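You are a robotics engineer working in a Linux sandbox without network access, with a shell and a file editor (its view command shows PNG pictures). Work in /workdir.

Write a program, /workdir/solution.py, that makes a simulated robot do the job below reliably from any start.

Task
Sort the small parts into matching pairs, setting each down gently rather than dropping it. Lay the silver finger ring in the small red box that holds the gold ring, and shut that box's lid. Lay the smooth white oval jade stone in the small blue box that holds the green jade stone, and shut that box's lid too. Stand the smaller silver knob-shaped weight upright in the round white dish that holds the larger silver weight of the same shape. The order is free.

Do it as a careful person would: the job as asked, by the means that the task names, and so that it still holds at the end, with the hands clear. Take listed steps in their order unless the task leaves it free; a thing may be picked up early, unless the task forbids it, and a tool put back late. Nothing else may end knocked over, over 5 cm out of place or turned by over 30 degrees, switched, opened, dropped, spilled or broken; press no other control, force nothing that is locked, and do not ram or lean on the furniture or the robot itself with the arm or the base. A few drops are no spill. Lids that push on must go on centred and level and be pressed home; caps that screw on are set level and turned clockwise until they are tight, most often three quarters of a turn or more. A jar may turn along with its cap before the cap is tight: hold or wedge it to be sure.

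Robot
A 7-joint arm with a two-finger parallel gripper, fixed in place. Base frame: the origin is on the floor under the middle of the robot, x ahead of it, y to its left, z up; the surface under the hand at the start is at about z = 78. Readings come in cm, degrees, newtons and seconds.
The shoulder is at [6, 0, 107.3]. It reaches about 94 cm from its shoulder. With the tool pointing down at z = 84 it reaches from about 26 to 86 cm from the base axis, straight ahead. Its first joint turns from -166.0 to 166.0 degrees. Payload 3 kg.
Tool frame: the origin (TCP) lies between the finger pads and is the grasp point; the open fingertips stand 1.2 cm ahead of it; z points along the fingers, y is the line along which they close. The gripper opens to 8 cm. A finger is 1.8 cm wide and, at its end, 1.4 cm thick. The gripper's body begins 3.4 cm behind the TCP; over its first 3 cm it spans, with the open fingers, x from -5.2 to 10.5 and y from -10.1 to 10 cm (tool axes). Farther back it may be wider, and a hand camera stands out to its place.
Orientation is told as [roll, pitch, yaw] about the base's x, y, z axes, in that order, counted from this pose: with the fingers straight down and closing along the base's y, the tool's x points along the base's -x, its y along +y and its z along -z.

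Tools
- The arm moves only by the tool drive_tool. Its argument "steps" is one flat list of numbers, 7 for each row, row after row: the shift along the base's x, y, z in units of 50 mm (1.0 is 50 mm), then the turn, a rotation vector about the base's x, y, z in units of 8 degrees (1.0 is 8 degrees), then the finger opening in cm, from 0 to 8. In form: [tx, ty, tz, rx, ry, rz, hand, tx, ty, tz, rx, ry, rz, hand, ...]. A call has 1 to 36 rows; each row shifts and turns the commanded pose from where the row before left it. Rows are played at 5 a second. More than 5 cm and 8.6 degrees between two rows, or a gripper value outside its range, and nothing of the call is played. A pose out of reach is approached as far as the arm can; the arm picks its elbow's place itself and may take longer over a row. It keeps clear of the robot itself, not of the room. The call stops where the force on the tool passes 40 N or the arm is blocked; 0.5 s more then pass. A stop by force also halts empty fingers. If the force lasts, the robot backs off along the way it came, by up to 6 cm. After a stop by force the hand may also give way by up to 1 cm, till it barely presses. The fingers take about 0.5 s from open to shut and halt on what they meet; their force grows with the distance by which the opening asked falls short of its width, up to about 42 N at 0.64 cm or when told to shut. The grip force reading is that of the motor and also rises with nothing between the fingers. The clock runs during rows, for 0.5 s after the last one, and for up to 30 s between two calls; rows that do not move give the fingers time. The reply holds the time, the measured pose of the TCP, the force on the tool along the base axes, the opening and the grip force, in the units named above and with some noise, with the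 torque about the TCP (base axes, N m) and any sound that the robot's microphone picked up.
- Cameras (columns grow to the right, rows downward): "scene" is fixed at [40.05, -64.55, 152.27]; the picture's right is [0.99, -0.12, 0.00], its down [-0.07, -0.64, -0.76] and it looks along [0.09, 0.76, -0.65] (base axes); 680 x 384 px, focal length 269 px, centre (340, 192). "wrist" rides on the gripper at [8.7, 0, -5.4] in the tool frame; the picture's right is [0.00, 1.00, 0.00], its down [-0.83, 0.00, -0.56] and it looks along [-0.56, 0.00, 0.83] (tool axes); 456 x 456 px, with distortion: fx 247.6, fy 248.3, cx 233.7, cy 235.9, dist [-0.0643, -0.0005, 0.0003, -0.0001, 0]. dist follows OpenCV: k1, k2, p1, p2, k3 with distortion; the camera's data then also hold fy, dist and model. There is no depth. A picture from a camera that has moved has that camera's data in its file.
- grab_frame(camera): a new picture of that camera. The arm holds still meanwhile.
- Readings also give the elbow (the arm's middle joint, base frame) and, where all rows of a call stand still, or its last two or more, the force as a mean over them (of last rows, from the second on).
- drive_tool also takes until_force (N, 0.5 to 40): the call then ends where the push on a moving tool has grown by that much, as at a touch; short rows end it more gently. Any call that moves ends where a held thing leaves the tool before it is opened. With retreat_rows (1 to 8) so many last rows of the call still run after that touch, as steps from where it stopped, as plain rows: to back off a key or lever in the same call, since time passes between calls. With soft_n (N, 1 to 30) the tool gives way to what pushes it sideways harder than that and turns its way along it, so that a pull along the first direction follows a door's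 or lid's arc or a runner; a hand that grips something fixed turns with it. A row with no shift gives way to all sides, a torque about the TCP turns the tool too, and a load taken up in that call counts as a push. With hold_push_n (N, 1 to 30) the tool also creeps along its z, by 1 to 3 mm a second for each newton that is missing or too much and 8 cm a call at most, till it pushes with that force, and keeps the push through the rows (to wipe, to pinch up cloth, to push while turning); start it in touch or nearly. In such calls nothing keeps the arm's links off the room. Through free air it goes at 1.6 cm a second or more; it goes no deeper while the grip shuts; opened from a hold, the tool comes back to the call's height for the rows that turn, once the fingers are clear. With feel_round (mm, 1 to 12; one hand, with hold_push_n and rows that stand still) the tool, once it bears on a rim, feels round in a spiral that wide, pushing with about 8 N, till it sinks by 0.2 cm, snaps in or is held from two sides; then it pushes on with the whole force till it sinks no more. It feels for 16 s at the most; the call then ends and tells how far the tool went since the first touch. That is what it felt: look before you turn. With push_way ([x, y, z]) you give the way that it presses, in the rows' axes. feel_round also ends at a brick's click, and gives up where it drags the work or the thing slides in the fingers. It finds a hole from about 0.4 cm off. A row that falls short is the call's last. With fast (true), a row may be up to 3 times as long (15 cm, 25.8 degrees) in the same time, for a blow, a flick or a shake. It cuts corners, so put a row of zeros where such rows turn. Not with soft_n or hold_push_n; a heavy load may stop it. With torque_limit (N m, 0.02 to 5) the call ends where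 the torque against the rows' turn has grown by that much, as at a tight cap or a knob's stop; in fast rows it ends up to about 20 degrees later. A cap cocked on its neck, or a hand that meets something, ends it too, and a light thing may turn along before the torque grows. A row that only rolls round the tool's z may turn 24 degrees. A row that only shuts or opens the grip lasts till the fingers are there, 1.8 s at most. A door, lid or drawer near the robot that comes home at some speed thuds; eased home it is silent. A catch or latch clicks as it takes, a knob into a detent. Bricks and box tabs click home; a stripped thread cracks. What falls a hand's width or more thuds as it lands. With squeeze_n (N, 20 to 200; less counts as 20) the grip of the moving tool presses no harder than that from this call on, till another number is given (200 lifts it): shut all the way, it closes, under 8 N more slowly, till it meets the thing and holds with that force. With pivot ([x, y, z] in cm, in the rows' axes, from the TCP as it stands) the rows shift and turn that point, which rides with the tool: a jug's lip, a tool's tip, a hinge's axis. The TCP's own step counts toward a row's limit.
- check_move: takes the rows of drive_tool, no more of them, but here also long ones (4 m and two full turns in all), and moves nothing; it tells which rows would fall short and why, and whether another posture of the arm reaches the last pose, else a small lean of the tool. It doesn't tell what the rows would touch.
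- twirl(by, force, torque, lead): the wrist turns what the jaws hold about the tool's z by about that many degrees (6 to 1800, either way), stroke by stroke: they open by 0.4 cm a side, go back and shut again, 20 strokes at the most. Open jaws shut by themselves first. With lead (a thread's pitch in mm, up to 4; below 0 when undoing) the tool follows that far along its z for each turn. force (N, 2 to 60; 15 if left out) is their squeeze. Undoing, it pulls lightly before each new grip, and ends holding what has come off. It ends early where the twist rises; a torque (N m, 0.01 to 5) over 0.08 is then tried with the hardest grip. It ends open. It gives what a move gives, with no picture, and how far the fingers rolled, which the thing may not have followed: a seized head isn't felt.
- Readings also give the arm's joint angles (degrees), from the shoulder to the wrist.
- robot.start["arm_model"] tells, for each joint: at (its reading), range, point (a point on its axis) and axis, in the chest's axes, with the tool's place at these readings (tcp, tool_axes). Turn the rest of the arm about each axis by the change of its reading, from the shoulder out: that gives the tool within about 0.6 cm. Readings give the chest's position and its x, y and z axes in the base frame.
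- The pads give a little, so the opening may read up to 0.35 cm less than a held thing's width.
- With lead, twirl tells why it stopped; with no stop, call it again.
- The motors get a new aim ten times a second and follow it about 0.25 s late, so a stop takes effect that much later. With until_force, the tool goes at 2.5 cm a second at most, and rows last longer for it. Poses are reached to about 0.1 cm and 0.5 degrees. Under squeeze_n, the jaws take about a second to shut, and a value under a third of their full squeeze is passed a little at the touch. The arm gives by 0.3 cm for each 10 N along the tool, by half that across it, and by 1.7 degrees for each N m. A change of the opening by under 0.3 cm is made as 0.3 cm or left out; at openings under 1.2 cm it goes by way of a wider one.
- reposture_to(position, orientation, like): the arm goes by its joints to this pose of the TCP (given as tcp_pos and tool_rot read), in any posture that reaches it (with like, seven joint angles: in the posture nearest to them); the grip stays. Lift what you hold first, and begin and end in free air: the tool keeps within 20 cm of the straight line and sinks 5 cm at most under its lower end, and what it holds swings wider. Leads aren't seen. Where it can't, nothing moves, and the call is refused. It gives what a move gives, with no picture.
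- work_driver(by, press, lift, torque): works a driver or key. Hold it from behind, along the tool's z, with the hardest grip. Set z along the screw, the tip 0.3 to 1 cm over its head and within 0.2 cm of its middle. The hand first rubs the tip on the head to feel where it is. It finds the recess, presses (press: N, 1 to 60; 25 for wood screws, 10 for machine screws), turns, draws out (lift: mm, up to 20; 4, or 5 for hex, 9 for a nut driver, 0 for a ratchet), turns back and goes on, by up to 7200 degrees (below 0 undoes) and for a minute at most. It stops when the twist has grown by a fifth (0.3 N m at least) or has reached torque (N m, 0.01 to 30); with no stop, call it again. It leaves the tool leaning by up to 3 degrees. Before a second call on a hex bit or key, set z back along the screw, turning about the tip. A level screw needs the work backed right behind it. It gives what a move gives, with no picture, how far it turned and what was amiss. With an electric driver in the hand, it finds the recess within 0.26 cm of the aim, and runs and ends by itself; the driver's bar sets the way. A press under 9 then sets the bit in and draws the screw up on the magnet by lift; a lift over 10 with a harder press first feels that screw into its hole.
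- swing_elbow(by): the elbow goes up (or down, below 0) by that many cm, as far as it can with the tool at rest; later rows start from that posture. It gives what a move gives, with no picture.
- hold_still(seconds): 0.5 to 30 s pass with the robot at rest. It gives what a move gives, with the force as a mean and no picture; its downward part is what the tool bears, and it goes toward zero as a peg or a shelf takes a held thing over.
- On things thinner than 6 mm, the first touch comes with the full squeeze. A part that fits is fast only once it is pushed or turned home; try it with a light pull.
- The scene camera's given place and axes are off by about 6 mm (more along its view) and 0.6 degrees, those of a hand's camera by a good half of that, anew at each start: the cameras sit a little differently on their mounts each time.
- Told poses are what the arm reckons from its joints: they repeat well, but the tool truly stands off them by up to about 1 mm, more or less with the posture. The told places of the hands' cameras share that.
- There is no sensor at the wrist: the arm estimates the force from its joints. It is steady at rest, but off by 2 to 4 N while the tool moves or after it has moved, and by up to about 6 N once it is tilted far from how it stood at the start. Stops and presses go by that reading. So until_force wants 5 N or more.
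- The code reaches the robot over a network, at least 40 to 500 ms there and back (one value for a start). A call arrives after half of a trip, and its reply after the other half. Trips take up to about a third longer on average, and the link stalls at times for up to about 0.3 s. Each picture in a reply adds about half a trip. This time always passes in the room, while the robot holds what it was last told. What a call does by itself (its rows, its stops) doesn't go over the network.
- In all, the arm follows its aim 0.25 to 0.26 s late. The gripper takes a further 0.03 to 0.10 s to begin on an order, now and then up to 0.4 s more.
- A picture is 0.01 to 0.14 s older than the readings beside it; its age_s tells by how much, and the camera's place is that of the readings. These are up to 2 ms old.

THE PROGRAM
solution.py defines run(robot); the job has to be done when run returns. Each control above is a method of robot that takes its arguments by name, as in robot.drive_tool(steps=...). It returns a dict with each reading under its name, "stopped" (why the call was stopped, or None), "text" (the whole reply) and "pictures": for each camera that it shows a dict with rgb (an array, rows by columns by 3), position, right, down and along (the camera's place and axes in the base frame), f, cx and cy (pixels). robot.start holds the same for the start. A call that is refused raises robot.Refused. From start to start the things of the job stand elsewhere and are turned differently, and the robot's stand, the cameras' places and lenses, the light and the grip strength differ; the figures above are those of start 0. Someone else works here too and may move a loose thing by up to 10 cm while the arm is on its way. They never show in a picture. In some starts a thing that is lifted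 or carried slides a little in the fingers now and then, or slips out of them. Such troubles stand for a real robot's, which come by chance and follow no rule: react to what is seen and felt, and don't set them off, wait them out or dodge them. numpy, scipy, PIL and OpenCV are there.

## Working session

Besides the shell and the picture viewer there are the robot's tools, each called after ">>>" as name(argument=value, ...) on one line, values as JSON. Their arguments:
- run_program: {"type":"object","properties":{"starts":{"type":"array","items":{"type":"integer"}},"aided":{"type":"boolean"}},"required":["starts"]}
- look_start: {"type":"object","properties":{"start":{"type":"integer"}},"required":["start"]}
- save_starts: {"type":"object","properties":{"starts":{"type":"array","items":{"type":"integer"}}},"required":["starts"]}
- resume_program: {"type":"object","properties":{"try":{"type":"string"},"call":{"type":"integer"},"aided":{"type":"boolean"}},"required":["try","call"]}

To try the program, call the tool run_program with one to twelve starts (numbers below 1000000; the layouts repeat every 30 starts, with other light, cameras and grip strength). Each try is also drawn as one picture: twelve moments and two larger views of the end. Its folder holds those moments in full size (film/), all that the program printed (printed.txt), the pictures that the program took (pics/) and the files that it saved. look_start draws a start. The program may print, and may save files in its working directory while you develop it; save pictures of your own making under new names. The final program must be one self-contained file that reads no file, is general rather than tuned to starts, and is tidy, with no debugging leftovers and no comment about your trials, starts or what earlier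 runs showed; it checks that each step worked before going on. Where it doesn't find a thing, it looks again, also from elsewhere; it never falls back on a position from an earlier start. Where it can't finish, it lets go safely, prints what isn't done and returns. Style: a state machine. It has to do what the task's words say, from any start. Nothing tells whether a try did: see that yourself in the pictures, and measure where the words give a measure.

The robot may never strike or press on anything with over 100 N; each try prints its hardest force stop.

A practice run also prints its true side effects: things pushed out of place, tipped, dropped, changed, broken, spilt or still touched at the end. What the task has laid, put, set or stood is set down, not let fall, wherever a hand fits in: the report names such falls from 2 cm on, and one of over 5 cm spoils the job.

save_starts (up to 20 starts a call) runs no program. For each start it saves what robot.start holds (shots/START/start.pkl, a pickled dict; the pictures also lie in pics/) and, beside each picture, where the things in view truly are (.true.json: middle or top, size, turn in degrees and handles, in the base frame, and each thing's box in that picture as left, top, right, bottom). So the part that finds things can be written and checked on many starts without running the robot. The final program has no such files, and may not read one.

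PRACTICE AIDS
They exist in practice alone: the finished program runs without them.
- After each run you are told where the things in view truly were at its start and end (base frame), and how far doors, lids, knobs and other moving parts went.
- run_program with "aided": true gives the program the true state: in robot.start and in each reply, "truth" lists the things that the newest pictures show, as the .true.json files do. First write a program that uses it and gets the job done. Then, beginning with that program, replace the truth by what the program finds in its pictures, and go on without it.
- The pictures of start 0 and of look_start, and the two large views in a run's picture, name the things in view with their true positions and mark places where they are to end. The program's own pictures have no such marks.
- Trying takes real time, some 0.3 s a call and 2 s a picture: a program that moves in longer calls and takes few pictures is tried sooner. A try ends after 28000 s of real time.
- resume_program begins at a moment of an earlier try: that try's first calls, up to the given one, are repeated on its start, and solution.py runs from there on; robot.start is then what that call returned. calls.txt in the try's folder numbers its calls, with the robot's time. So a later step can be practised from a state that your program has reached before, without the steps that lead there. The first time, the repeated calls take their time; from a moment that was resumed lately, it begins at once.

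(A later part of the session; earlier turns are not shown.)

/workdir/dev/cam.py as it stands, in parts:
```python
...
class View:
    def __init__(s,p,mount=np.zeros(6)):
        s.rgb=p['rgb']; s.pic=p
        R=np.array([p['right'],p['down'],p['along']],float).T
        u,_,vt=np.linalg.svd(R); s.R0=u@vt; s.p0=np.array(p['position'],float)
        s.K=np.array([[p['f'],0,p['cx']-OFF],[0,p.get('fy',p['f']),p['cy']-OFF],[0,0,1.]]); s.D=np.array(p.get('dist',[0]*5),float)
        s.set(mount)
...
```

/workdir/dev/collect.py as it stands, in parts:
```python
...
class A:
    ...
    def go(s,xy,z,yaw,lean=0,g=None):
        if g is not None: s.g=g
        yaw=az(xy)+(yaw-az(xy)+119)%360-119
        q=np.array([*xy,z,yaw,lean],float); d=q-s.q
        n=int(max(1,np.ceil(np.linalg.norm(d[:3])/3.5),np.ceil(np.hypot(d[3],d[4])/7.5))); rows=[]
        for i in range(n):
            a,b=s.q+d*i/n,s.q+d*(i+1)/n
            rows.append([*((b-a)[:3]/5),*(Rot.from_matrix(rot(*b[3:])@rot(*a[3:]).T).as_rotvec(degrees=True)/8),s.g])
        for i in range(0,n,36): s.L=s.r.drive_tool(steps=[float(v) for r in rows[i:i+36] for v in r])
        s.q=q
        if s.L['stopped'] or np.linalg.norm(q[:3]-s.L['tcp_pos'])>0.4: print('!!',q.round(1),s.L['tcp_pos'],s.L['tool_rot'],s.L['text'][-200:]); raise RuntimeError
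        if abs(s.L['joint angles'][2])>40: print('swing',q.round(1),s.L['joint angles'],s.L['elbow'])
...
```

View /workdir/dev/v1.png

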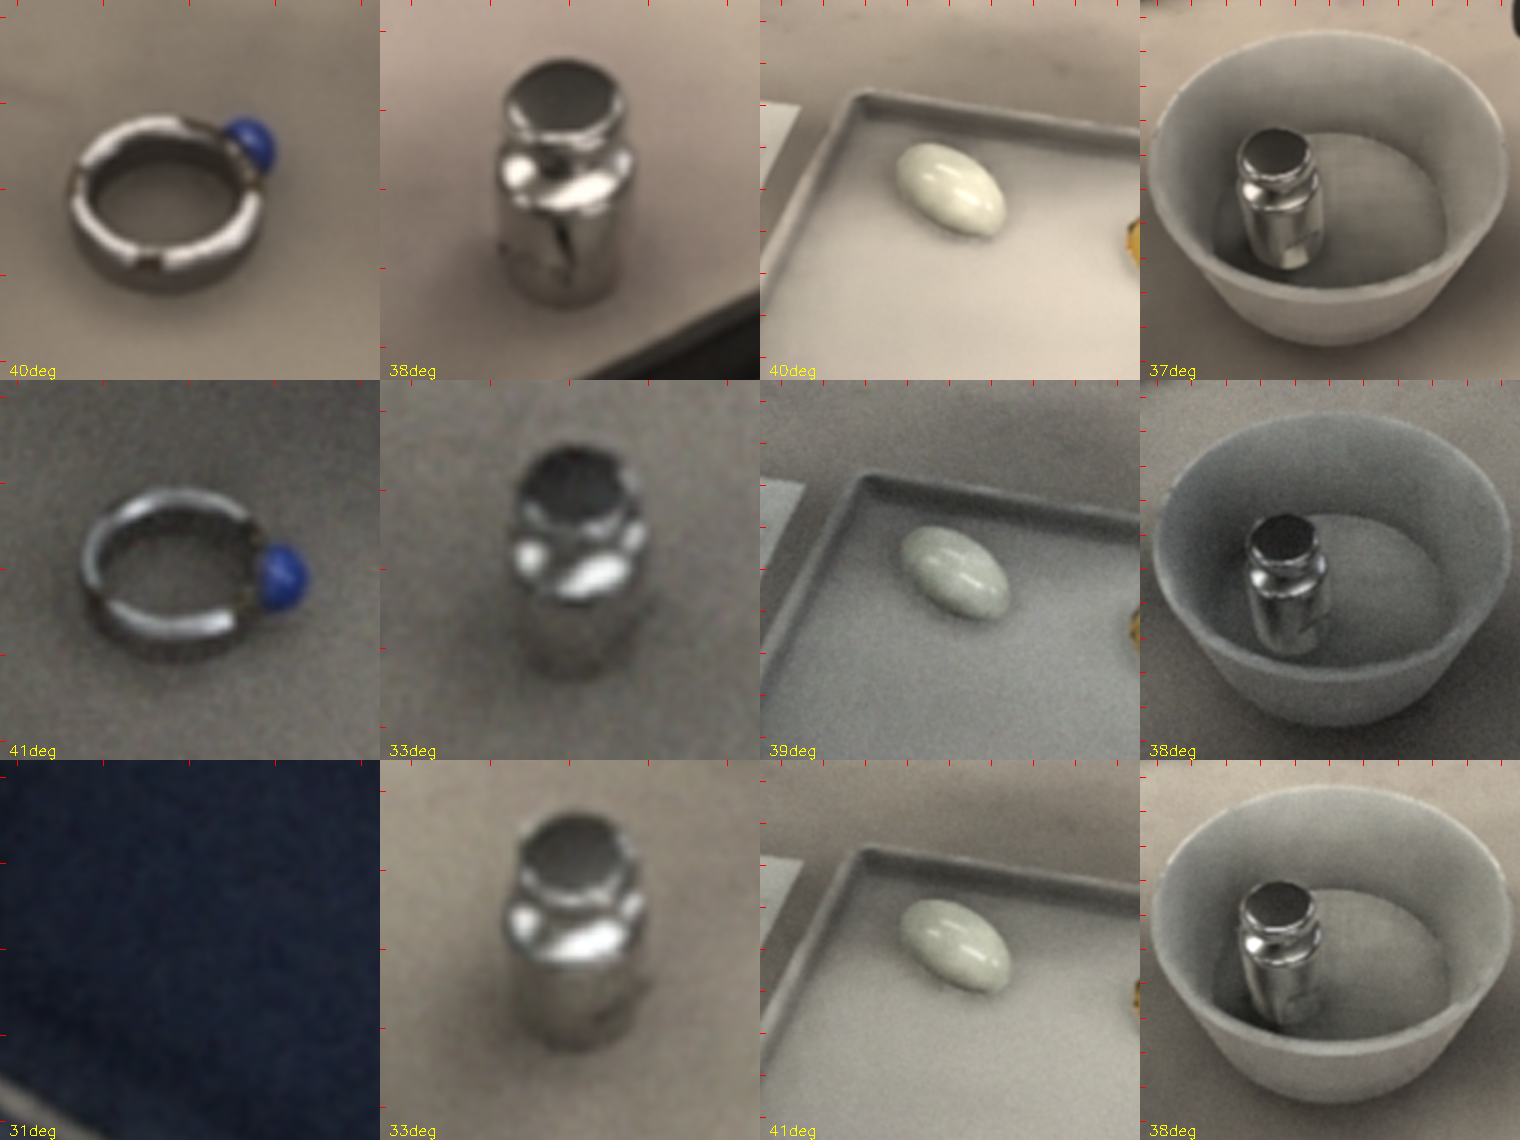

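```bash
mkdir -p /workdir/src && cd /workdir && cat > src/a_base.py <<'E'
"""Pairs the small parts: silver ring to the red box, white jade to the blue box, small weight to the dish.

The wrist camera surveys the bench, every thing is found by fitting its outline to the pictures, and each
grasp, set-down and route is chosen against a height map of what was seen. A state machine (Sorter) does
one pairing after the other and checks each step. Lengths are in cm and angles in degrees.

A thing's pose is (x, y, z of its foot, yaw). A tool pose is (x, y, z, yaw, lean): the hand camera rides
behind the heading `yaw`, and a positive lean swings the fingertips forward along that heading.
"""
import itertools
from dataclasses import dataclass, field

import cv2
import numpy as np
from scipy.ndimage import maximum_filter
from scipy.optimize import least_squares
from scipy.spatial.transform import Rotation

TABLE = 78.0
SHOULDER = np.array([6.0, 0.0, 107.3])
UP = np.array([0.0, 0.0, 1.0])


class Setback(Exception):
    """A step did not work out; the state machine decides how to go on."""


# ---------------------------------------------------------------- geometry

def heading(angle):
    """Level unit vectors (x, y, 0) at the given angles."""
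    angle = np.radians(angle)
    return np.stack([np.cos(angle), np.sin(angle), 0 * angle], -1)


def azimuth(point):
    offset = np.asarray(point)[..., :2] - SHOULDER[:2]
    return np.degrees(np.arctan2(offset[..., 1], offset[..., 0]))


def spacing(a, b):
    """Level distance between points."""
    return np.linalg.norm(np.asarray(a)[..., :2] - np.asarray(b)[..., :2], axis=-1)


def wrapped(angle, centre=0.0):
    return (angle - centre + 180) % 360 - 180 + centre


def turn(axis, angle):
    return Rotation.from_euler(axis, angle, degrees=True).as_matrix()


def tool_axes(yaw, lean):
    return turn("z", yaw) @ turn("y", -lean) @ np.diag([-1.0, 1.0, -1.0])


def placed(points, pose):
    """Points of a thing's own frame in the base frame."""
    return np.asarray(points) @ turn("z", pose[3]).T + pose[:3]


def span(low, high, step):
    """Even steps of at most `step` from low to high, both included."""
    return np.linspace(low, high, int(np.ceil(abs(high - low) / step - 1e-9)) + 1)


def lattice(*axes):
    return np.stack(np.meshgrid(*axes, indexing="ij"), -1).reshape(-1, len(axes))


def block(x, y, z, step=0.1):
    return lattice(span(*x, step), span(*y, step), span(*z, step))


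def lathe(*profile, step=0.07):
    """Points on the surface of revolution through the (radius, height) pairs."""
    profile = np.array(profile, float)
    rows = [profile[:1]] + [np.linspace(a, b, 2 + int(np.linalg.norm(b - a) / step))
                            for a, b in zip(profile, profile[1:])]
    return np.vstack([r * heading(span(0, 360, min(15, 57 * step / max(r, step)))) + z * UP
                      for r, z in np.vstack(rows)])


def pebble(length, width, height, step=0.07):
    """Points on an ellipsoid that rests on z = 0."""
    arc = np.radians(span(0, 180, 22.5))
    return lathe(*zip(np.sin(arc) / 2, (1 - np.cos(arc)) / 2), step=step / length) * [length, width, height]


def fingers(opening, step):
    """Points of the two fingers in the tool frame: a straight tip, then a shank that thickens."""
    tip = block((-0.9, 0.9), (0, 1.4), (-0.7, 1.2), step)
    shank = block((-1.0, 1.0), (0, 1), (-3.4, -0.7), step / 2.7)
    shank[:, 1] *= np.interp(shank[:, 2], (-3.4, -0.7), (2.7, 1.4))
    finger = np.vstack([tip, shank]) + [0, opening / 2, 0]
    return [finger, finger * [1, -1, 1]]


HAND_BODY = np.vstack([
    block((-2.8, 2.8), (-10.2, 10.2), (-4.6, -3.4), 0.4),
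    block((-3.3, 3.3), (-10.2, 10.2), (-10.0, -4.6), 0.4),
    block((-5.35, 7.0), (-3.0, 3.0), (-10.0, -4.5), 0.4),
    block((6.8, 11.5), (-2.0, 2.0), (-9.0, -4.4), 0.4),
    block((-6.0, 6.0), (-6.0, 6.0), (-30.0, -10.0), 0.5)])


E
cat > src/b_shapes.py <<'E'
# ---------------------------------------------------------------- the things

# Colour cues: directions in the space of log RGB.
LIGHT = np.array([0.33, 0.33, 0.33])
RED = np.array([1.0, -0.5, -0.5])
GREEN = np.array([-0.5, 1.0, -0.5])
BLUE = np.array([-0.5, -0.5, 1.0])
GOLD = np.array([0.0, 1.0, -1.0])

FLOOR = 0.4                                # thickness of the floors of boxes, dish and tray
HINGE = np.array([0.0, 3.6, 2.7])          # in a box's frame; the lid opens toward +y
LID_TOP = 1.2                              # the shut lid's top above the hinge
LID_OPEN = 105
COARSE = 99.0                              # a step that leaves only the corners of a solid


@dataclass(eq=False)
class Shape:
    """One way a thing can look."""
    surface: np.ndarray      # dense points, for collisions
    solids: list             # (points of a convex solid, colour cue or None), the uppermost first
    radius: float            # of the roughly round blot that it makes ...
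    level: float             # ... at this height
    cue: np.ndarray = None   # colour of that blot, if it has one
    period: float = 0        # it looks the same after this turn; 0 if it is round
    least: float = 0.4       # the lowest outline score that counts as a find
    tilt: float = 0          # of a box's lid, or of a weight that has fallen over


def box_shape(cue, angle):
    def swung(points):
        return points @ turn("x", -angle).T + HINGE

    def lid(step):
        return [swung(block((-2, 2), (-8.6, -7.1), (0.55, 0.95), step)),
                swung(block((-3.5, 3.5), (-7.1, -0.1), (0, LID_TOP), step))]

    base = block((-3.5, 3.5), (-3.5, 3.5), (2.6, 2.6), 0.07)
    base[np.abs(base[:, :2]).max(1) < 3.19, 2] = FLOOR
    solids = lid(COARSE) + [block((-3.5, 3.5), (-3.5, 3.5), (0, 2.6), COARSE)]
    return Shape(np.vstack([base, *lid(0.15)]), [(solid, cue) for solid in solids],
                 radius=3.9, level=2.0, cue=cue, period=360, tilt=angle)


def ring_shape(band_cue, gem_cue):
    gem = pebble(0.8, 0.8, 0.8) + [0, -1.25, 0]
    solids = [(lathe((0.88, 0.52)), None), (lathe((1.11, 0.52)), band_cue), (gem, gem_cue)]
    return Shape(np.vstack([lathe((0.9, 0.6), (1.1, 0.6), (1.1, 0)), gem]), solids,
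                 radius=1.1, level=0.4, period=360)


def jade_shape(size, cue):
    return Shape(pebble(*size), [(pebble(*size, step=0.4), cue)],
                 radius=(size[0] + size[1]) / 4, level=size[2] / 2, cue=cue, period=180)


def weight_shape(scale):
    top, knob, body = [(0.6, 3.2)], [(0.71, 3.08), (0.71, 2.8)], [(0.9, 2.05), (0.9, 0)]
    solids = [(lathe(*part, step=COARSE) * scale, None) for part in (top, knob, body[:1], body)]
    return Shape(lathe((0, 3.2), *top, *knob, *body) * scale, solids, radius=0.8 * scale, level=2.6 * scale)


def dish_shape():
    solids = [(lathe((4.2, 4.0), step=0.5), None), (lathe((4.5, 4.0), step=0.5), None),
              (lathe((4.5, 4.0), (3.1, 0), step=1.0), None)]
    return Shape(lathe((0, FLOOR), (2.85, FLOOR), (4.2, 4.0), (4.5, 4.0)), solids, radius=4.5, level=4.0)


@dataclass(eq=False)
class Thing:
    name: str
    shapes: list                # the ways it can look, the expected one first
    foot: float = TABLE         # height at which it is first looked for
    pose: np.ndarray = None     # None while it is not found
    shape: Shape = None

    def points(self):
        return placed(self.shape.surface, self.pose)


E
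cat > src/c_vision.py <<'E'
# ---------------------------------------------------------------- vision

class View:
    """A wrist picture. `mount` is the shared correction (shift, rotation vector) of the camera's seat."""

    def __init__(self, picture, opening, mount):
        self.rgb, self.mount = picture["rgb"], mount
        self.told_origin = np.array(picture["position"], float)
        axes = np.array([picture["right"], picture["down"], picture["along"]], float).T
        self.told_axes = Rotation.from_matrix(axes).as_matrix()
        self.focal = np.array([picture["f"], picture.get("fy", picture["f"])])
        self.centre = np.array([picture["cx"], picture["cy"]])
        self.distortion = np.array(picture.get("dist", [0.0] * 5), float)
        self.apply_mount()
        self.clear = self._beside_hand(opening)
        smooth = cv2.GaussianBlur(self.rgb.astype(np.float32), (0, 0), 0.8)
        white = np.percentile(smooth[self.clear], 70, axis=0)
        self.tone = np.log(smooth / white + 0.05).astype(np.float32)
        self.tone[~self.clear] = np.nan

    def apply_mount(self):
        self.origin = self.told_origin + self.told_axes @ self.mount[:3]
        self.axes = self.told_axes @ Rotation.from_rotvec(self.mount[3:]).as_matrix()

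    def _beside_hand(self, opening):
        """Mask of the pixels that the hand does not cover."""
        seat, axes = np.array([8.7, 0, -5.4]), np.array([[0, 1, 0], [-0.83, 0, -0.56], [-0.56, 0, 0.83]])
        covered = np.zeros(self.rgb.shape[:2], np.uint8)
        tip = block((-1.2, 1.2), (-0.3, 1.9), (-0.9, 1.7), COARSE)
        root = block((-1.4, 1.6), (-0.3, 3.2), (-3.4, -3.4), COARSE)
        finger = np.vstack([tip, root]) + [0, opening / 2, 0]
        for solid in (finger, finger * [1, -1, 1]):
            corners = self._pixels((solid - seat) @ axes.T).astype(np.int32)
            cv2.fillConvexPoly(covered, cv2.convexHull(corners), 1)
        covered[int(0.91 * len(covered)):] = 1
        return covered == 0

    def _pixels(self, local):
        flat = local[..., :2] / np.maximum(local[..., 2:], 1e-3)
        r2 = np.minimum((flat ** 2).sum(-1, keepdims=True), 3.5)
        k1, k2 = self.distortion[:2]
        return (flat * (1 + r2 * (k1 + r2 * k2)) * self.focal + self.centre).astype(np.float32)

    def project(self, points):
        return self._pixels((points - self.origin) @ self.axes)

    def sights(self, pixels):
        """Unit rays through the pixels, in the camera's axes."""
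        matrix = np.array([[self.focal[0], 0, self.centre[0]], [0, self.focal[1], self.centre[1]], [0, 0, 1]])
        flat = cv2.undistortPointsIter(np.asarray(pixels, float).reshape(-1, 1, 2), matrix, self.distortion,
                                       None, None, (cv2.TERM_CRITERIA_COUNT, 20, 0)).reshape(-1, 2)
        rays = np.column_stack([flat, np.ones(len(flat))])
        return rays / np.linalg.norm(rays, axis=1, keepdims=True)

    def at_pixels(self, pixels):
        """Tones at a table of pixels; NaN outside the picture and behind the hand."""
        return cv2.remap(self.tone, pixels.astype(np.float32), None, cv2.INTER_LINEAR,
                         borderValue=(np.nan,) * 3)

    def at(self, points):
        return self.at_pixels(self.project(points))

    def shows(self, point):
        return bool(np.isfinite(self.at(np.reshape(point, (1, 1, 3)))).all())


def calibrate(views, mount):
    """Corrects `mount` so that the rays to features seen in two pictures meet."""
    sift, features = cv2.SIFT_create(contrastThreshold=0.01), []
    for view in views:
        grey = cv2.normalize(cv2.cvtColor(view.rgb, cv2.COLOR_RGB2GRAY), None, 0, 255, cv2.NORM_MINMAX)
        keys, codes = sift.detectAndCompute(grey, cv2.erode(view.clear.astype(np.uint8), np.ones((15, 15))))
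        features.append((view.sights([np.subtract(key.pt, 0.25) for key in keys]), codes) if len(keys) > 2 else None)
    pairs, rays = [], []
    for i, j in itertools.combinations(range(len(views)), 2):
        if features[i] and features[j] and 3 < np.linalg.norm(views[i].origin - views[j].origin) < 45:
            for best, second in cv2.BFMatcher().knnMatch(features[i][1], features[j][1], k=2):
                if best.distance < 0.75 * second.distance:
                    pairs.append((i, j))
                    rays.append((features[i][0][best.queryIdx], features[j][0][best.trainIdx]))
    if len(pairs) < 50:
        return
    pairs, rays = np.array(pairs), np.array(rays)
    axes = np.array([view.told_axes for view in views])[pairs]
    origins = np.array([view.told_origin for view in views])[pairs]
    doubt = np.array([0.3, 0.3, 0.3, 0.006, 0.006, 0.006])

    def misses(guess):
        world = np.einsum("nkij,nkj->nki", axes, Rotation.from_rotvec(guess[3:]).apply(
            rays.reshape(-1, 3)).reshape(rays.shape))
        ends = origins + axes @ guess[:3]
        normals = np.cross((ends[:, 1] - ends[:, 0])[:, None], world)
        return views[0].focal[0] * (normals[:, 0] * world[:, 1]).sum(1) / np.linalg.norm(normals, axis=(1, 2))

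    likely = np.abs(misses(np.zeros(6))) < 8
    for scale in (2.0, 0.8, 0.4):
        mount[:] = least_squares(lambda guess: np.concatenate([misses(guess)[likely], 0.3 * guess / doubt]),
                                 mount, loss="cauchy", f_scale=scale, x_scale=doubt).x
    for view in views:
        view.apply_mount()


def contrast(inner, outer, cue):
    """Edge strength from 0 to 1; with a cue it is negative where the outside has more of that colour."""
    step = inner - outer
    step = np.sqrt((step ** 2).mean(-1)) if cue is None else step @ cue.astype(np.float32)
    return step * np.abs(step) / (step ** 2 + 0.04)


def outline_scores(shape, view, pose, shifts, blur):
    """How well the picture shows the shape's outline at `pose` moved by each of `shifts`."""
    middle = pose[:3] + shape.level * UP
    offsets = view.project(middle + shifts) - view.project(middle)
    gap = max(1.2, blur * view.focal[0] / np.linalg.norm(middle - view.origin))
    hulls, total, count = [], 0.0, 0.0
    for solid, cue in shape.solids:
        hull = cv2.convexHull(view.project(placed(solid, pose)))[:, 0]
        loop = np.vstack([hull, hull[:1]])
        length = np.concatenate([[0], np.cumsum(np.linalg.norm(np.diff(loop, axis=0), axis=1))])
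        marks = (np.arange(32)[:, None] + [0.4, 0.6]) / 32 * length[-1]
        ends = np.stack([np.interp(marks, length, loop[:, 0]), np.interp(marks, length, loop[:, 1])], -1)
        points, along = ends.mean(1), ends[:, 1] - ends[:, 0]
        outward = along[:, ::-1] * [gap, -gap] / (np.linalg.norm(along, axis=1, keepdims=True) + 1e-6)
        free = [all(cv2.pointPolygonTest(other, tuple(point), True) < -0.5 for other in hulls) for point in points]
        hulls.append(hull)
        if any(free):
            points = points[free] + offsets[:, None]
            edges = contrast(view.at_pixels(points - outward[free]), view.at_pixels(points + outward[free]), cue)
            total += np.nansum(edges, axis=1)
            count += np.where(np.isfinite(edges), 1.0, 0.3).sum(1)
    return total / count


def fit(shape, views, pose, slack, yaw_slack=180, free_height=False):
    """The best (score, pose) of the shape within about `slack` of `pose`."""
    step = min(max(0.12 * shape.radius, slack / 12), 0.5)
    yaw_step = 15 if shape.period else 0
    half = min(yaw_slack, shape.period / 2)
    sideways, turns, score = span(-slack, slack, step), span(-half, half, 15), 0.0
    for stage in range(5):
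        sight = np.mean([(pose[:3] - view.origin) / (pose[2] - view.origin[2]) for view in views], axis=0)
        heights = step * np.arange(-4, 5, 2) if free_height and stage else [0]
        shifts = lattice(sideways, sideways, heights) @ np.array([[1, 0, 0], [0, 1, 0], sight])
        scores = np.array([np.mean([outline_scores(shape, view, pose + [0, 0, 0, angle], shifts, 0.7 * step)
                                    for view in views], axis=0) for angle in turns])
        i, j = np.unravel_index(np.argmax(scores), scores.shape)
        pose, score = pose + [*shifts[j], turns[i]], scores[i, j]
        step, yaw_step = step / 2, yaw_step / 2
        sideways, turns = step * np.arange(-3, 4), np.unique(yaw_step * np.arange(-1, 2))
    return score, pose


def blots(shape, view, foot, allowed, most):
    """Up to `most` places where the picture shows a closed, roughly round outline of the shape's size."""
    cell = min(shape.radius / 6, 0.25)
    ticks = np.arange(-28, 28, cell)
    below = view.origin + 10 * view.axes[:, 2] * [1, 1, 0]
    grid = lattice(below[0] + ticks, below[1] + ticks, [foot + shape.level]).reshape(len(ticks), -1, 3)
    plan, gap = view.at(grid), 0.25 * shape.radius if shape.cue is not None else 0.25
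    edges = []
    for way in heading(np.arange(0, 360, 22.5))[:, :2]:
        inner, outer = (np.roll(plan, -np.round(way * (shape.radius + side) / cell).astype(int), (0, 1))
                        for side in (-gap, gap))
        edges.append(np.nan_to_num(contrast(inner, outer, shape.cue)))
    edges = np.sort(edges, axis=0)
    strength = cv2.GaussianBlur(edges.mean(0) + edges[:8].mean(0), (0, 0), 1.0)
    peaks = (strength == maximum_filter(strength, int(2 * shape.radius / cell))) & (strength > 0.15)
    spots = grid[peaks][np.argsort(-strength[peaks])] - shape.level * UP
    return list(spots[allowed(spots)][:most])


def search(shape, views, foot, allowed, most=8):
    """All fits of the shape at the blots in the pictures, as (score, pose), the best first."""
    tried, finds = [], []
    for spot in (spot for view in views for spot in blots(shape, view, foot, allowed, most)):
        seeing = sorted((view for view in views if view.shows(spot + shape.level * UP)),
                        key=lambda view: spacing(view.origin, spot))
        if seeing and all(spacing(spot, other) > 0.6 * shape.radius for other in tried):
            tried.append(spot)
            finds.append(fit(shape, seeing[:3], np.append(spot, 0), min(0.8 * shape.radius, 3.0)))
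    return sorted(finds, key=lambda find: -find[0])


E
cat > dev/mod.py <<'E'
import glob,os,pickle,time
_src=''.join(open(f).read() for f in sorted(glob.glob('/workdir/src/[a-z]_*.py')))
exec(compile(_src,'solution','exec'))
def truth_pose(T):
    o={}
    for t in T:
        n=t['name']
        if 'centre' not in t: continue
        c=np.array(t['centre'],float); y=t.get('yaw',0); f=t.get('foot_top_z',[0])[0]
        if n=='ring': o['ring' if c[2]<78.6 else 'gold']=np.array([*(c+0.25*heading(y+90))[:2],f,y])
        if n=='jade stone': o['jade' if t['size'][0]>3.1 else 'green']=np.array([*c[:2],f,y])
        if n=='test weight': o['weight' if t['size'][2]<3.5 else 'big']=np.array([*c[:2],f,0])
        if n=='desiccant dish': o['dish']=np.array([*c[:2],f,0])
        if n=='stone box':
            for col in ('red','blue'):
                if any(l['name']==col+' box lid' and spacing(l['pivot'],c)<3.9 for l in T): o[col]=np.array([*c[:2],f,y])
    return o
E
cat > dev/t5.py <<'E'
import sys; sys.path.insert(0,'dev')
from mod import *
np.set_printoptions(precision=2,suppress=True,linewidth=200)
SH={'red':(box_shape(RED,105),78,'front'),'blue':(box_shape(BLUE,105),78,'front'),'dish':(dish_shape(),78,'front'),'ring':(ring_shape(None,BLUE),78,'top'),'weight':(weight_shape(1),78,'top'),'jade':(jade_shape((3.2,1.9,1.1),LIGHT),78.4,'top')}
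for s in (1,14,17):
    log,T=pickle.load(open(f'runs/009_start{s}/log.pkl','rb')); tp=truth_pose(T)
    m=np.zeros(6); V=[(n,View(p,r['gripper_width'],m)) for n,p,r in log]
    t=time.time(); calibrate([v for n,v in V if n in('wide','front','top')],m); m1=m.copy(); t=time.time()-t
    calibrate([v for n,v in V],m); print(s,m1[:3],np.degrees(m1[3:]),'all',m[:3],np.degrees(m[3:]),round(t,1))
    b=tp['blue']; loc=lambda p:(p[...,:3]-b[:3])@turn('z',b[3])
    ok=lambda p:(loc(p)[:,1]>-14)&(loc(p)[:,1]<30)
    for k,(sh,z,kind) in SH.items():
        t=time.time(); F=search(sh,[v for n,v in V if n==kind],z,ok)
        print(' ',k,len(F),round(time.time()-t,1),'|',' '.join(f'{sc:.2f}{"*"+str(p-tp[k]) if spacing(p,tp[k])<1 else loc(p)[:2].round()}' for sc,p in F[:5]))
E
python dev/t5.py
```

```text
1 [0.34 0.21 0.67] [-0.23  0.1  -0.22] all [0.27 0.11 0.53] [-0.27  0.11 -0.2 ] 1.2
  red 14 1.5 | 0.35*[ 0.03 -0.    0.   -0.69] 0.32*[-0.44 -0.4   0.    4.  ] 0.10[-54.   8.] 0.09[51.  2.] 0.09[-51.  11.]
  blue 10 1.0 | 0.17*[ 0.16 -0.5   0.    1.88] 0.14[-0. 11.] 0.14[-0. 11.] 0.07[58. -3.] 0.05[ 4. -0.]
  dish 40 0.7 | 0.43[-0.  6.] 0.42[-51.   3.] 0.42[-51.   3.] 0.40[ 0. -2.] 0.40[ 0. -2.]
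  ring 26 2.9 | 0.64[-52.   6.] 0.60[-6. 17.] 0.58[ 1. 22.] 0.57[ 8. 15.] 0.57[ 8. 15.]
  weight 31 0.8 | 0.61[16. 16.] 0.57[-51.   7.] 0.50[-35.   2.] 0.48[-51.   5.] 0.48[14. 22.]
  jade 29 0.6 | 0.84[-52.   7.] 0.63[21. 17.] 0.60[24. 17.] 0.54[ 8. 17.] 0.54[ 8. 17.]
14 [ 0.18  0.17 -0.26] [0.42 0.02 0.12] all [ 0.06 -0.05 -0.12] [0.29 0.03 0.14] 1.5
  red 19 1.9 | 0.41*[-0.09 -0.19  0.    1.12] 0.41*[-0.11 -0.21  0.    1.12] 0.19[-42.  11.] 0.17[-40.  12.] 0.12[53.  1.]
  blue 13 1.2 | 0.24*[ 0.03 -0.38  0.    1.88] 0.23*[-0.16 -0.35  0.    3.75] 0.16[-0. 11.] 0.14[ 1. 11.] 0.10[58.  7.]
  dish 42 0.7 | 0.49[0. 7.] 0.49[-53.   3.] 0.43[-55.   3.] 0.43[ 0. -1.] 0.42[ 0. -1.]
  ring 33 3.6 | 0.68[-51.   6.] 0.60[ 1. 22.] 0.58[-5. 17.] 0.58[18. 23.] 0.57[ 8. 15.]
  weight 39 1.0 | 0.59[-51.   7.] 0.58[-38.  11.] 0.57[-37.   4.] 0.55[16. 16.] 0.54[-36.   4.]
  jade 32 0.7 | 0.84[-51.   7.] 0.62[23. 17.] 0.61[22. 17.] 0.51[17. 24.] 0.47[-5. 15.]
17 [ 0.38  0.27 -0.09] [-0.06 -0.22  0.44] all [ 0.35 -0.    0.07] [-0.09 -0.21  0.43] 0.9
  red 12 1.2 | 0.35*[-0.03  0.06  0.    0.62] 0.11[-55.   8.] 0.09[51.  2.] 0.08[-51.  11.] 0.06[-48.  -2.]
  blue 7 0.8 | 0.22*[-0.21  0.33  0.   -0.94] 0.20*[ 0.19 -0.12  0.    0.  ] 0.14[-1. 11.] 0.13[ 0. 11.] 0.05[-38.  -1.]
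  dish 34 0.6 | 0.45[-51.   3.] 0.45[-51.   3.] 0.42[0. 7.] 0.41[-35. -11.] 0.41[-35. -11.]
  ring 27 2.8 | 0.67[-52.   6.] 0.64[ 8. 15.] 0.62[18. 23.] 0.60[-6. 17.] 0.56[15. 24.]
  weight 32 0.8 | 0.60[-50.   7.] 0.49[16. 16.] 0.49[-51.   5.] 0.47[-48.   6.] 0.46[3. 3.]
  jade 28 0.6 | 0.85[-52.   7.] 0.68[21. 17.] 0.67[23. 17.] 0.62[ 8. 17.] 0.58[17. 24.]
```

```bash
cd /workdir && python - <<'E'
import re
s=open('src/b_shapes.py').read()
a=s.index('# Colour cues'); b=s.index('FLOOR = 0.4')
s=s[:a]+'''def ramp(value, zero, one):
    return np.clip((value - zero) / (one - zero), 0, 1)


# Paints: how well (0 to 1) a pixel's log red, green and blue, relative to the bench, fit a material.
PAINTS = {
    "red": lambda r, g, b: ramp(r - np.maximum(g, b), 0.25, 0.55),
    "blue": lambda r, g, b: ramp(b - np.maximum(r, g), 0.15, 0.4),
    "green": lambda r, g, b: ramp(g - np.maximum(r, b), 0.1, 0.35),
    "gold": lambda r, g, b: ramp(g - b, 0.0, 0.25),
    "silver": lambda r, g, b: ramp(np.ptp([r, g, b], axis=0), 0.45, 0.25) * ramp(g, -1.9, -1.3),
    "white": lambda r, g, b: ramp(np.ptp([r, g, b], axis=0), 0.35, 0.2) * ramp(g, -1.0, -0.5),
    "black": lambda r, g, b: ramp(np.max([r, g, b], axis=0), -1.0, -1.4),
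    "any": lambda r, g, b: ramp(g, -9.0, -8.0),
}

'''+s[b:]
s=s.replace("(points of a convex solid, colour cue or None)","(points of a convex solid, its paint)")
s=s.replace("    cue: np.ndarray = None   # colour of that blot, if it has one\n","    paint: str = None        # of that blot, if its colour alone gives it away\n")
s=s.replace("def box_shape(cue, angle)","def box_shape(paint, angle)").replace("(solid, cue) for","(solid, paint) for").replace("level=2.0, cue=cue,","level=2.0, paint=paint,")
s=s.replace("def ring_shape(band_cue, gem_cue)","def ring_shape(band_paint, gem_paint)").replace("(lathe((0.88, 0.52)), None), (lathe((1.11, 0.52)), band_cue), (gem, gem_cue)",'(lathe((0.88, 0.52)), band_paint), (lathe((1.11, 0.52)), band_paint), (gem, gem_paint)')
s=s.replace("def jade_shape(size, cue)","def jade_shape(size, paint)").replace("step=0.4), cue)","step=0.4), paint)").replace(" cue=cue, period=180"," period=180")
s=s.replace("* scale, None)",'* scale, "silver")')
s=s.replace("step=0.5), None)",'step=0.5), "silver")').replace("step=1.0), None)",'step=1.0), "silver")')
open('src/b_shapes.py','w').write(s)
s=open('src/c_vision.py').read()
a=s.index('        smooth = cv2.GaussianBlur'); b=s.index('    def apply_mount')
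s=s[:a]+'''        self.smooth = cv2.GaussianBlur(self.rgb.astype(np.float32), (0, 0), 0.9)
        self.smooth /= np.percentile(self.smooth[self.clear], 70, axis=0)
        self.layers = {}

'''+s[b:]
a=s.index('    def at_pixels'); b=s.index('def calibrate')
s=s[:a]+'''    def paint(self, name):
        if name not in self.layers:
            tones = np.log(self.smooth + 0.05).transpose(2, 0, 1)
            self.layers[name] = np.where(self.clear, PAINTS[name](*tones), np.nan).astype(np.float32)
        return self.layers[name]

    def edges(self, blur):
        """Per pixel (cos, sin) of twice the gradient's angle, of length near 1 on the crest of an edge."""
        blur = round(blur)
        if blur not in self.layers:
            gx, gy = (cv2.Sobel(self.smooth, cv2.CV_32F, dx, 1 - dx) / 8 for dx in (1, 0))
            xx, yy, xy = (gx * gx).mean(2), (gy * gy).mean(2), (gx * gy).mean(2)
            faint = 0.018 * (self.smooth.mean(2) + 0.15)
            crest = cv2.dilate(xx + yy, np.ones((3, 3))) + faint ** 2
            layer = np.dstack([xx - yy, 2 * xy]) / crest[..., None]
            if blur:
                layer = cv2.GaussianBlur(layer, (0, 0), blur) * np.float32(np.hypot(1, blur / 1.5))
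            layer[~self.clear] = np.nan
            self.layers[blur] = layer
        return self.layers[blur]

    def shows(self, point):
        return bool(np.isfinite(sample(self.paint("any"), self.project(np.reshape(point, (1, 1, 3))))).all())


def sample(layer, pixels):
    """The layer's values at a table of pixels; NaN outside the picture."""
    return cv2.remap(layer, pixels.astype(np.float32), None, cv2.INTER_LINEAR, borderValue=(np.nan,) * 3)


'''+s[b:]
a=s.index('def contrast'); b=s.index('def fit(')
s=s[:a]+'''def alignment(view, pixels, along, blur):
    """From -1 to 1: whether edges at the pixels run in the directions `along`."""
    twice = 2 * np.arctan2(along[..., 1], along[..., 0])
    found = sample(view.edges(blur), pixels)
    return -found[..., 0] * np.cos(twice) - found[..., 1] * np.sin(twice)


def outline_scores(shape, view, pose, shifts, blur):
    """How well the picture shows the shape's outline and paints at `pose` moved by each of `shifts`."""
    middle = pose[:3] + shape.level * UP
    offsets = (view.project(middle + shifts) - view.project(middle))[:, None]
    blur *= view.focal[0] / np.linalg.norm(middle - view.origin)
    hulls, edges, painted = [], [], 1.0
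    for solid, paint in shape.solids:
        hull = cv2.convexHull(view.project(placed(solid, pose)))[:, 0]
        loop = np.vstack([hull, hull[:1]])
        length = np.concatenate([[0], np.cumsum(np.linalg.norm(np.diff(loop, axis=0), axis=1))])
        marks = (np.arange(32)[:, None] + [0.3, 0.7]) / 32 * length[-1]
        ends = np.stack([np.interp(marks, length, loop[:, 0]), np.interp(marks, length, loop[:, 1])], -1)
        points, along = ends.mean(1), ends[:, 1] - ends[:, 0]
        free = [all(cv2.pointPolygonTest(other, tuple(point), True) < -0.5 for other in hulls) for point in points]
        hulls.append(hull)
        if any(free):
            edges.append(alignment(view, points[free] + offsets, along[free], blur))
            inside = sample(view.paint(paint), 0.55 * points[free] + 0.45 * points.mean(0) + offsets)
            painted = np.minimum(painted, np.nan_to_num(inside, nan=0.8).mean(1))
    edges = np.hstack(edges)
    seen = np.where(np.isfinite(edges), 1.0, 0.4).sum(1)
    return np.nansum(edges, axis=1) / seen * (0.15 + 0.85 * painted)


'''+s[b:]
s=s.replace("shifts, 0.7 * step)","shifts, 0.6 * step)")
a=s.index('def blots'); b=s.index('def search(')
s=s[:a]+'''def blots(shape, view, foot, allowed, most):
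    """Up to `most` places where the picture shows a round outline, or a patch of paint, of the shape's size."""
    cell = min(shape.radius / 4, 0.4)
    ticks = np.arange(-28, 28, cell)
    below = view.origin + 10 * view.axes[:, 2] * [1, 1, 0]
    grid = lattice(below[0] + ticks, below[1] + ticks, [foot + shape.level]).reshape(len(ticks), -1, 3)
    ways = heading(np.arange(0, 360, 18))
    if shape.paint:
        patch = np.nan_to_num(sample(view.paint(shape.paint), view.project(grid)))
        strength = cv2.GaussianBlur(patch, (0, 0), 0.6 * shape.radius / cell)
    else:
        middles, strength = view.project(grid), 0.0
        per_cm = [view.project(grid + axis) - middles for axis in np.eye(3)[:2]]
        for x, y, _ in ways:
            rim = view.project(grid + shape.radius * np.array([x, y, 0]))
            strength += np.nan_to_num(alignment(view, rim, x * per_cm[1] - y * per_cm[0], 2)) / len(ways)
    peaks = (strength == maximum_filter(strength, int(2 * shape.radius / cell))) & (strength > 0.15)
    spots = grid[peaks][np.argsort(-strength[peaks])] - shape.level * UP
    return list(spots[allowed(spots)][:most])


'''+s[b:]
open('src/c_vision.py','w').write(s)
s=open('dev/t5.py').read()
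s=s.replace("RED,","'red',").replace("(BLUE,","('blue',").replace("None,BLUE","'silver','blue'").replace("LIGHT","'white'")
s=s.replace("F[:5]))","F[:4]),'| true',round(fit(sh,sorted([v for n,v in V if n==kind and v.shows(tp[k][:3]+sh.level*UP)],key=lambda v:spacing(v.origin,tp[k]))[:3],tp[k],0.5,15)[0],2))")
open('dev/t5.py','w').write(s)
E
python dev/t5.py
```

```text
1 [0.34 0.21 0.67] [-0.23  0.1  -0.22] all [0.27 0.11 0.53] [-0.27  0.11 -0.2 ] 0.7
  red 3 0.5 | 0.31*[-0.37 -0.34  0.    3.06] 0.27*[-0.57 -0.52  0.    0.25] 0.06[-51.  10.] | true 0.32
  blue 4 0.6 | 0.14[ 0. 10.] 0.14[ 0. 10.] 0.07[1. 9.] 0.05[-2.  9.] | true 0.29
  dish 41 1.0 | 0.42*[-0.01  0.24  0.    0.  ] 0.37[17. -2.] 0.36[18. -2.] 0.26[48. 11.] | true 0.42
  ring 25 2.8 | 0.30*[-0.05 -0.06  0.    1.88] 0.30*[-0.05 -0.06  0.    1.88] 0.18[ 1. 22.] 0.17[ 8. 17.] | true 0.3
  weight 31 1.0 | 0.32*[-0.08  0.01  0.    0.  ] 0.24[17. -0.] 0.20[ 8. 16.] 0.20[ 8. 16.] | true 0.28
  jade 22 0.7 | 0.44*[   0.42    0.02    0.   -167.69] 0.35[-10. -11.] 0.34[14. 23.] 0.34[ 8. 17.] | true 0.44
14 [ 0.18  0.17 -0.26] [0.42 0.02 0.12] all [ 0.06 -0.05 -0.12] [0.29 0.03 0.14] 1.5
  red 7 1.0 | 0.39*[-0.05  0.01  0.   -0.75] 0.37*[ 0.14 -0.4   0.    3.94] 0.17[-41.  10.] 0.14[-40.  11.] | true 0.4
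  blue 4 0.6 | 0.36*[ 0.05 -0.07  0.    0.  ] 0.18[-0.  9.] 0.17[-0.  9.] 0.17[-0.  9.] | true 0.35
  dish 45 1.1 | 0.43*[-0.16 -0.04  0.    0.  ] 0.23[-17.  13.] 0.21[46. 11.] 0.20[-77.   6.] | true 0.42
  ring 29 3.5 | 0.23*[-0.23 -0.19  0.    8.12] 0.16[-11.  17.] 0.15[-1.  2.] 0.13[ 0. 22.] | true 0.23
  weight 39 1.3 | 0.21[ 8. 16.] 0.19[15. 21.] 0.19[15. 21.] 0.17[20. 16.] | true 0.36
  jade 28 0.9 | 0.44*[ -0.3   -0.22   0.   -18.62] 0.42[22. 18.] 0.41[23. 18.] 0.32[-22.   9.] | true 0.42
17 [ 0.38  0.27 -0.09] [-0.06 -0.22  0.44] all [ 0.35 -0.    0.07] [-0.09 -0.21  0.43] 0.9
  red 2 0.4 | 0.26*[-0.06  0.04  0.   -0.31] 0.05[-53.  11.] | true 0.26
  blue 4 0.6 | 0.14[-0.  9.] 0.13[-0.  9.] 0.09[-3. 10.] 0.07[ 2. 12.] | true 0.3
  dish 40 1.0 | 0.42*[ 0.02 -0.02  0.    0.  ] 0.34[18. -1.] 0.23[-16.  14.] 0.22[22. 13.] | true 0.42
  ring 24 2.5 | 0.17[ 1. 22.] 0.16[ 9. 17.] 0.15[ 9. 17.] 0.12[-11.  17.] | true 0.11
  weight 31 1.0 | 0.43*[0.01 0.03 0.   0.  ] 0.23[17. -0.] 0.22[ 8. 16.] 0.21[15. -0.] | true 0.43
  jade 24 0.8 | 0.48[23. 18.] 0.43*[   0.26    0.25    0.   -169.56] 0.42[ 8. 17.] 0.40[ 9. -4.] | true 0.43
```

```bash
cd /workdir && cat > dev/t6.py <<'E'
import sys; sys.path.insert(0,'dev')
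from mod import *
ims=[]
for s in (1,17):
    log,T=pickle.load(open(f'runs/009_start{s}/log.pkl','rb'))
    m=np.zeros(6); V=[View(p,r['gripper_width'],m) for n,p,r in log]; calibrate(V,m)
    med=np.mean([v.rgb/np.percentile(v.rgb,70) for v in V],axis=0); med=np.uint8(255*np.clip(med,0,1)**0.6)
    v=V[-1]; r=log[-1][2]; R=Rotation.from_euler('xyz',r['tool_rot'],degrees=True).as_matrix()@np.diag([-1.,1,-1]); p=np.array(r['tcp_pos'])
    print(r['gripper_width'],(v.told_origin-p)@R,(R.T@v.told_axes).T.round(4))
    for sg,o in ((-1,(55,295)),(1,(305,295))):
        S=7; im=cv2.resize(med[o[1]:o[1]+100,o[0]:o[0]+105,::-1],None,fx=S,fy=S,interpolation=cv2.INTER_CUBIC)
        P=lattice((-.9,.9),(4*sg,5.4*sg),(-.7,1.2)); uv=(v.project(P@R.T+p)+0.5-o)*S-0.5
        for i in range(8):
            cv2.circle(im,tuple(np.int32(uv[i])),2,(0,0,255),-1); cv2.putText(im,str(P[i].tolist()),tuple(np.int32(uv[i])),0,0.35,(0,255,255))
        ims.append(im)
cv2.imwrite('dev/v1.png',np.vstack([np.hstack(ims[:2]),np.hstack(ims[2:])]))
E
python dev/t6.py
```

```text
7.99 [ 8.71736751  0.03011225 -5.37991608] [[ 3.000e-04  1.000e+00  7.000e-04]
 [-8.269e-01  7.000e-04 -5.623e-01]
 [-5.623e-01 -4.000e-04  8.269e-01]]
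8.01 [ 8.69564506  0.02563154 -5.43      ] [[-0.000e+00  1.000e+00 -1.000e-04]
 [-8.270e-01 -1.000e-04 -5.622e-01]
 [-5.622e-01  1.000e-04  8.270e-01]]
```

View /workdir/dev/v1.png

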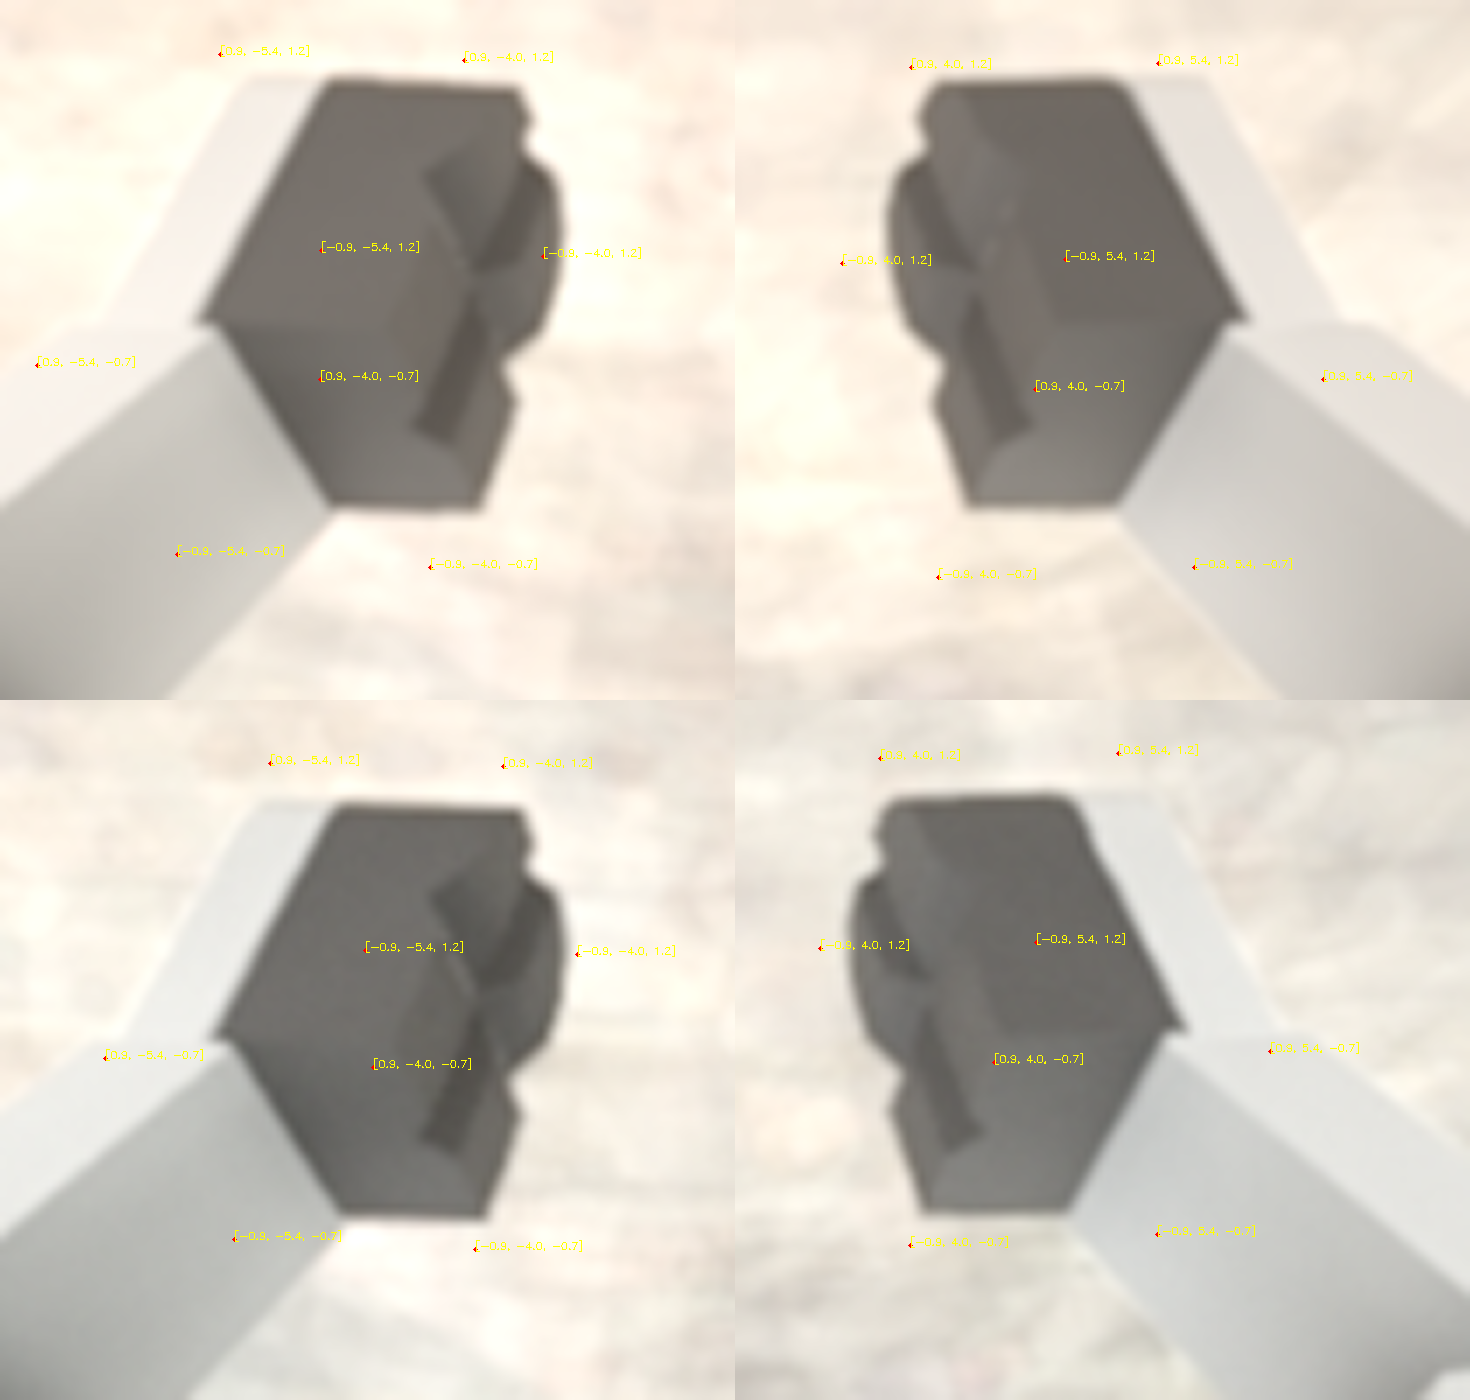

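```bash
cd /workdir && cat > dev/t7.py <<'E'
import sys; sys.path.insert(0,'dev')
from mod import *
np.set_printoptions(precision=3,suppress=True,linewidth=200)
def pads(grey,guess):
    out=[]
    for u,v in guess:
        w=grey[v-50:v+50,u-50:u+50]; dark=np.percentile(grey[v-8:v+8,u-8:u+8],50); light=np.percentile(w,65)
        m=cv2.morphologyEx((w<0.55*dark+0.45*light).astype(np.uint8),cv2.MORPH_OPEN,np.ones((5,5)))
        n,lab,st,ce=cv2.connectedComponentsWithStats(m); k=lab[50,50]
        out.append([*(ce[k]+[u-50,v-50]),st[k,4]])
    return np.array(out)
A=[];T=[]
for s in range(30):
    d=pickle.load(open(f'shots/{s}/start.pkl','rb')); p=d['pictures']['wrist']
    o=pads(p['rgb'].mean(2),[(113,338),(352,338)]); v=View(p,8,np.zeros(6))
    R=Rotation.from_euler('xyz',d['tool_rot'],degrees=True).as_matrix()@np.diag([-1.,1,-1])
    T.append((v.origin-d['tcp_pos'])@R)
    print(s,o.ravel().round(1),p['cx'],p['cy'],d['gripper_width']) if s<8 else 0
    A.append(o.ravel())
A=np.array(A); ok=(abs(A[:,[2,5]]-np.median(A[:,[2,5]]))<350).all(1); print(ok.sum(),A[ok].mean(0),A[ok].std(0),np.mean(T,0),np.std(T,0))
for s in (1,12,14,17,19,21):
    log,T=pickle.load(open(f'runs/009_start{s}/log.pkl','rb'))
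    g=np.mean([p['rgb'].mean(2) for n,p,r in log if n in('front','top')],axis=0); print(s,pads(g,[(113,338),(352,338)]).ravel().round(1),A[s].round(1))
E
python dev/t7.py
```

```text
0 [  99.6  360.8 2193.   357.6  336.6 2344. ] 233.7 235.9 8.0
1 [ 111.7  335.7 2351.   350.9  335.  2328. ] 233.7 235.9 7.99
2 [ 113.4  345.2 2339.   353.1  345.1 2323. ] 233.7 235.9 7.99
3 [ 111.2  350.3 2655.   353.4  347.7 2420. ] 233.7 235.9 7.99
4 [ 122.5  328.7 1885.   351.4  343.6 3980. ] 233.7 235.9 8.0
5 [ 116.4  343.4 1894.   340.6  342.1 1892. ] 233.7 235.9 8.02
6 [ 111.5  336.2 2299.   356.1  337.3 2341. ] 233.7 235.9 7.99
7 [ 117.5  330.2 1958.   345.   342.7 3247. ] 233.7 235.9 8.0
15 [ 116.324  341.301 2132.6    350.653  339.284 2193.067] [  6.419   7.63  145.012   6.758   5.792 207.943] [ 8.653 -0.001 -5.414] [0.038 0.033 0.038]
1 [ 110.7  336.1 2341.   349.9  335.4 2292. ] [ 111.7  335.7 2351.   350.9  335.  2328. ]
12 [ 126.6  329.5 1835.   338.6  329.2 1752. ] [ 121.4  320.  2151.   338.5  329.3 1770. ]
14 [ 119.   337.  2104.   345.9  335.9 2002. ] [ 120.7  343.8 2718.   346.7  336.4 2114. ]
17 [ 111.8  338.5 2197.   342.9  337.1 2067. ] [ 112.8  337.4 2124.   341.2  338.5 2264. ]
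19 [ 119.6  329.6 2041.   344.8  328.9 2045. ] [ 119.9  329.3 2040.   344.9  328.7 2087. ]
21 [ 113.2  338.9 2200.   344.7  337.7 2117. ] [ 113.7  338.7 2214.   334.1  334.3 3036. ]
```

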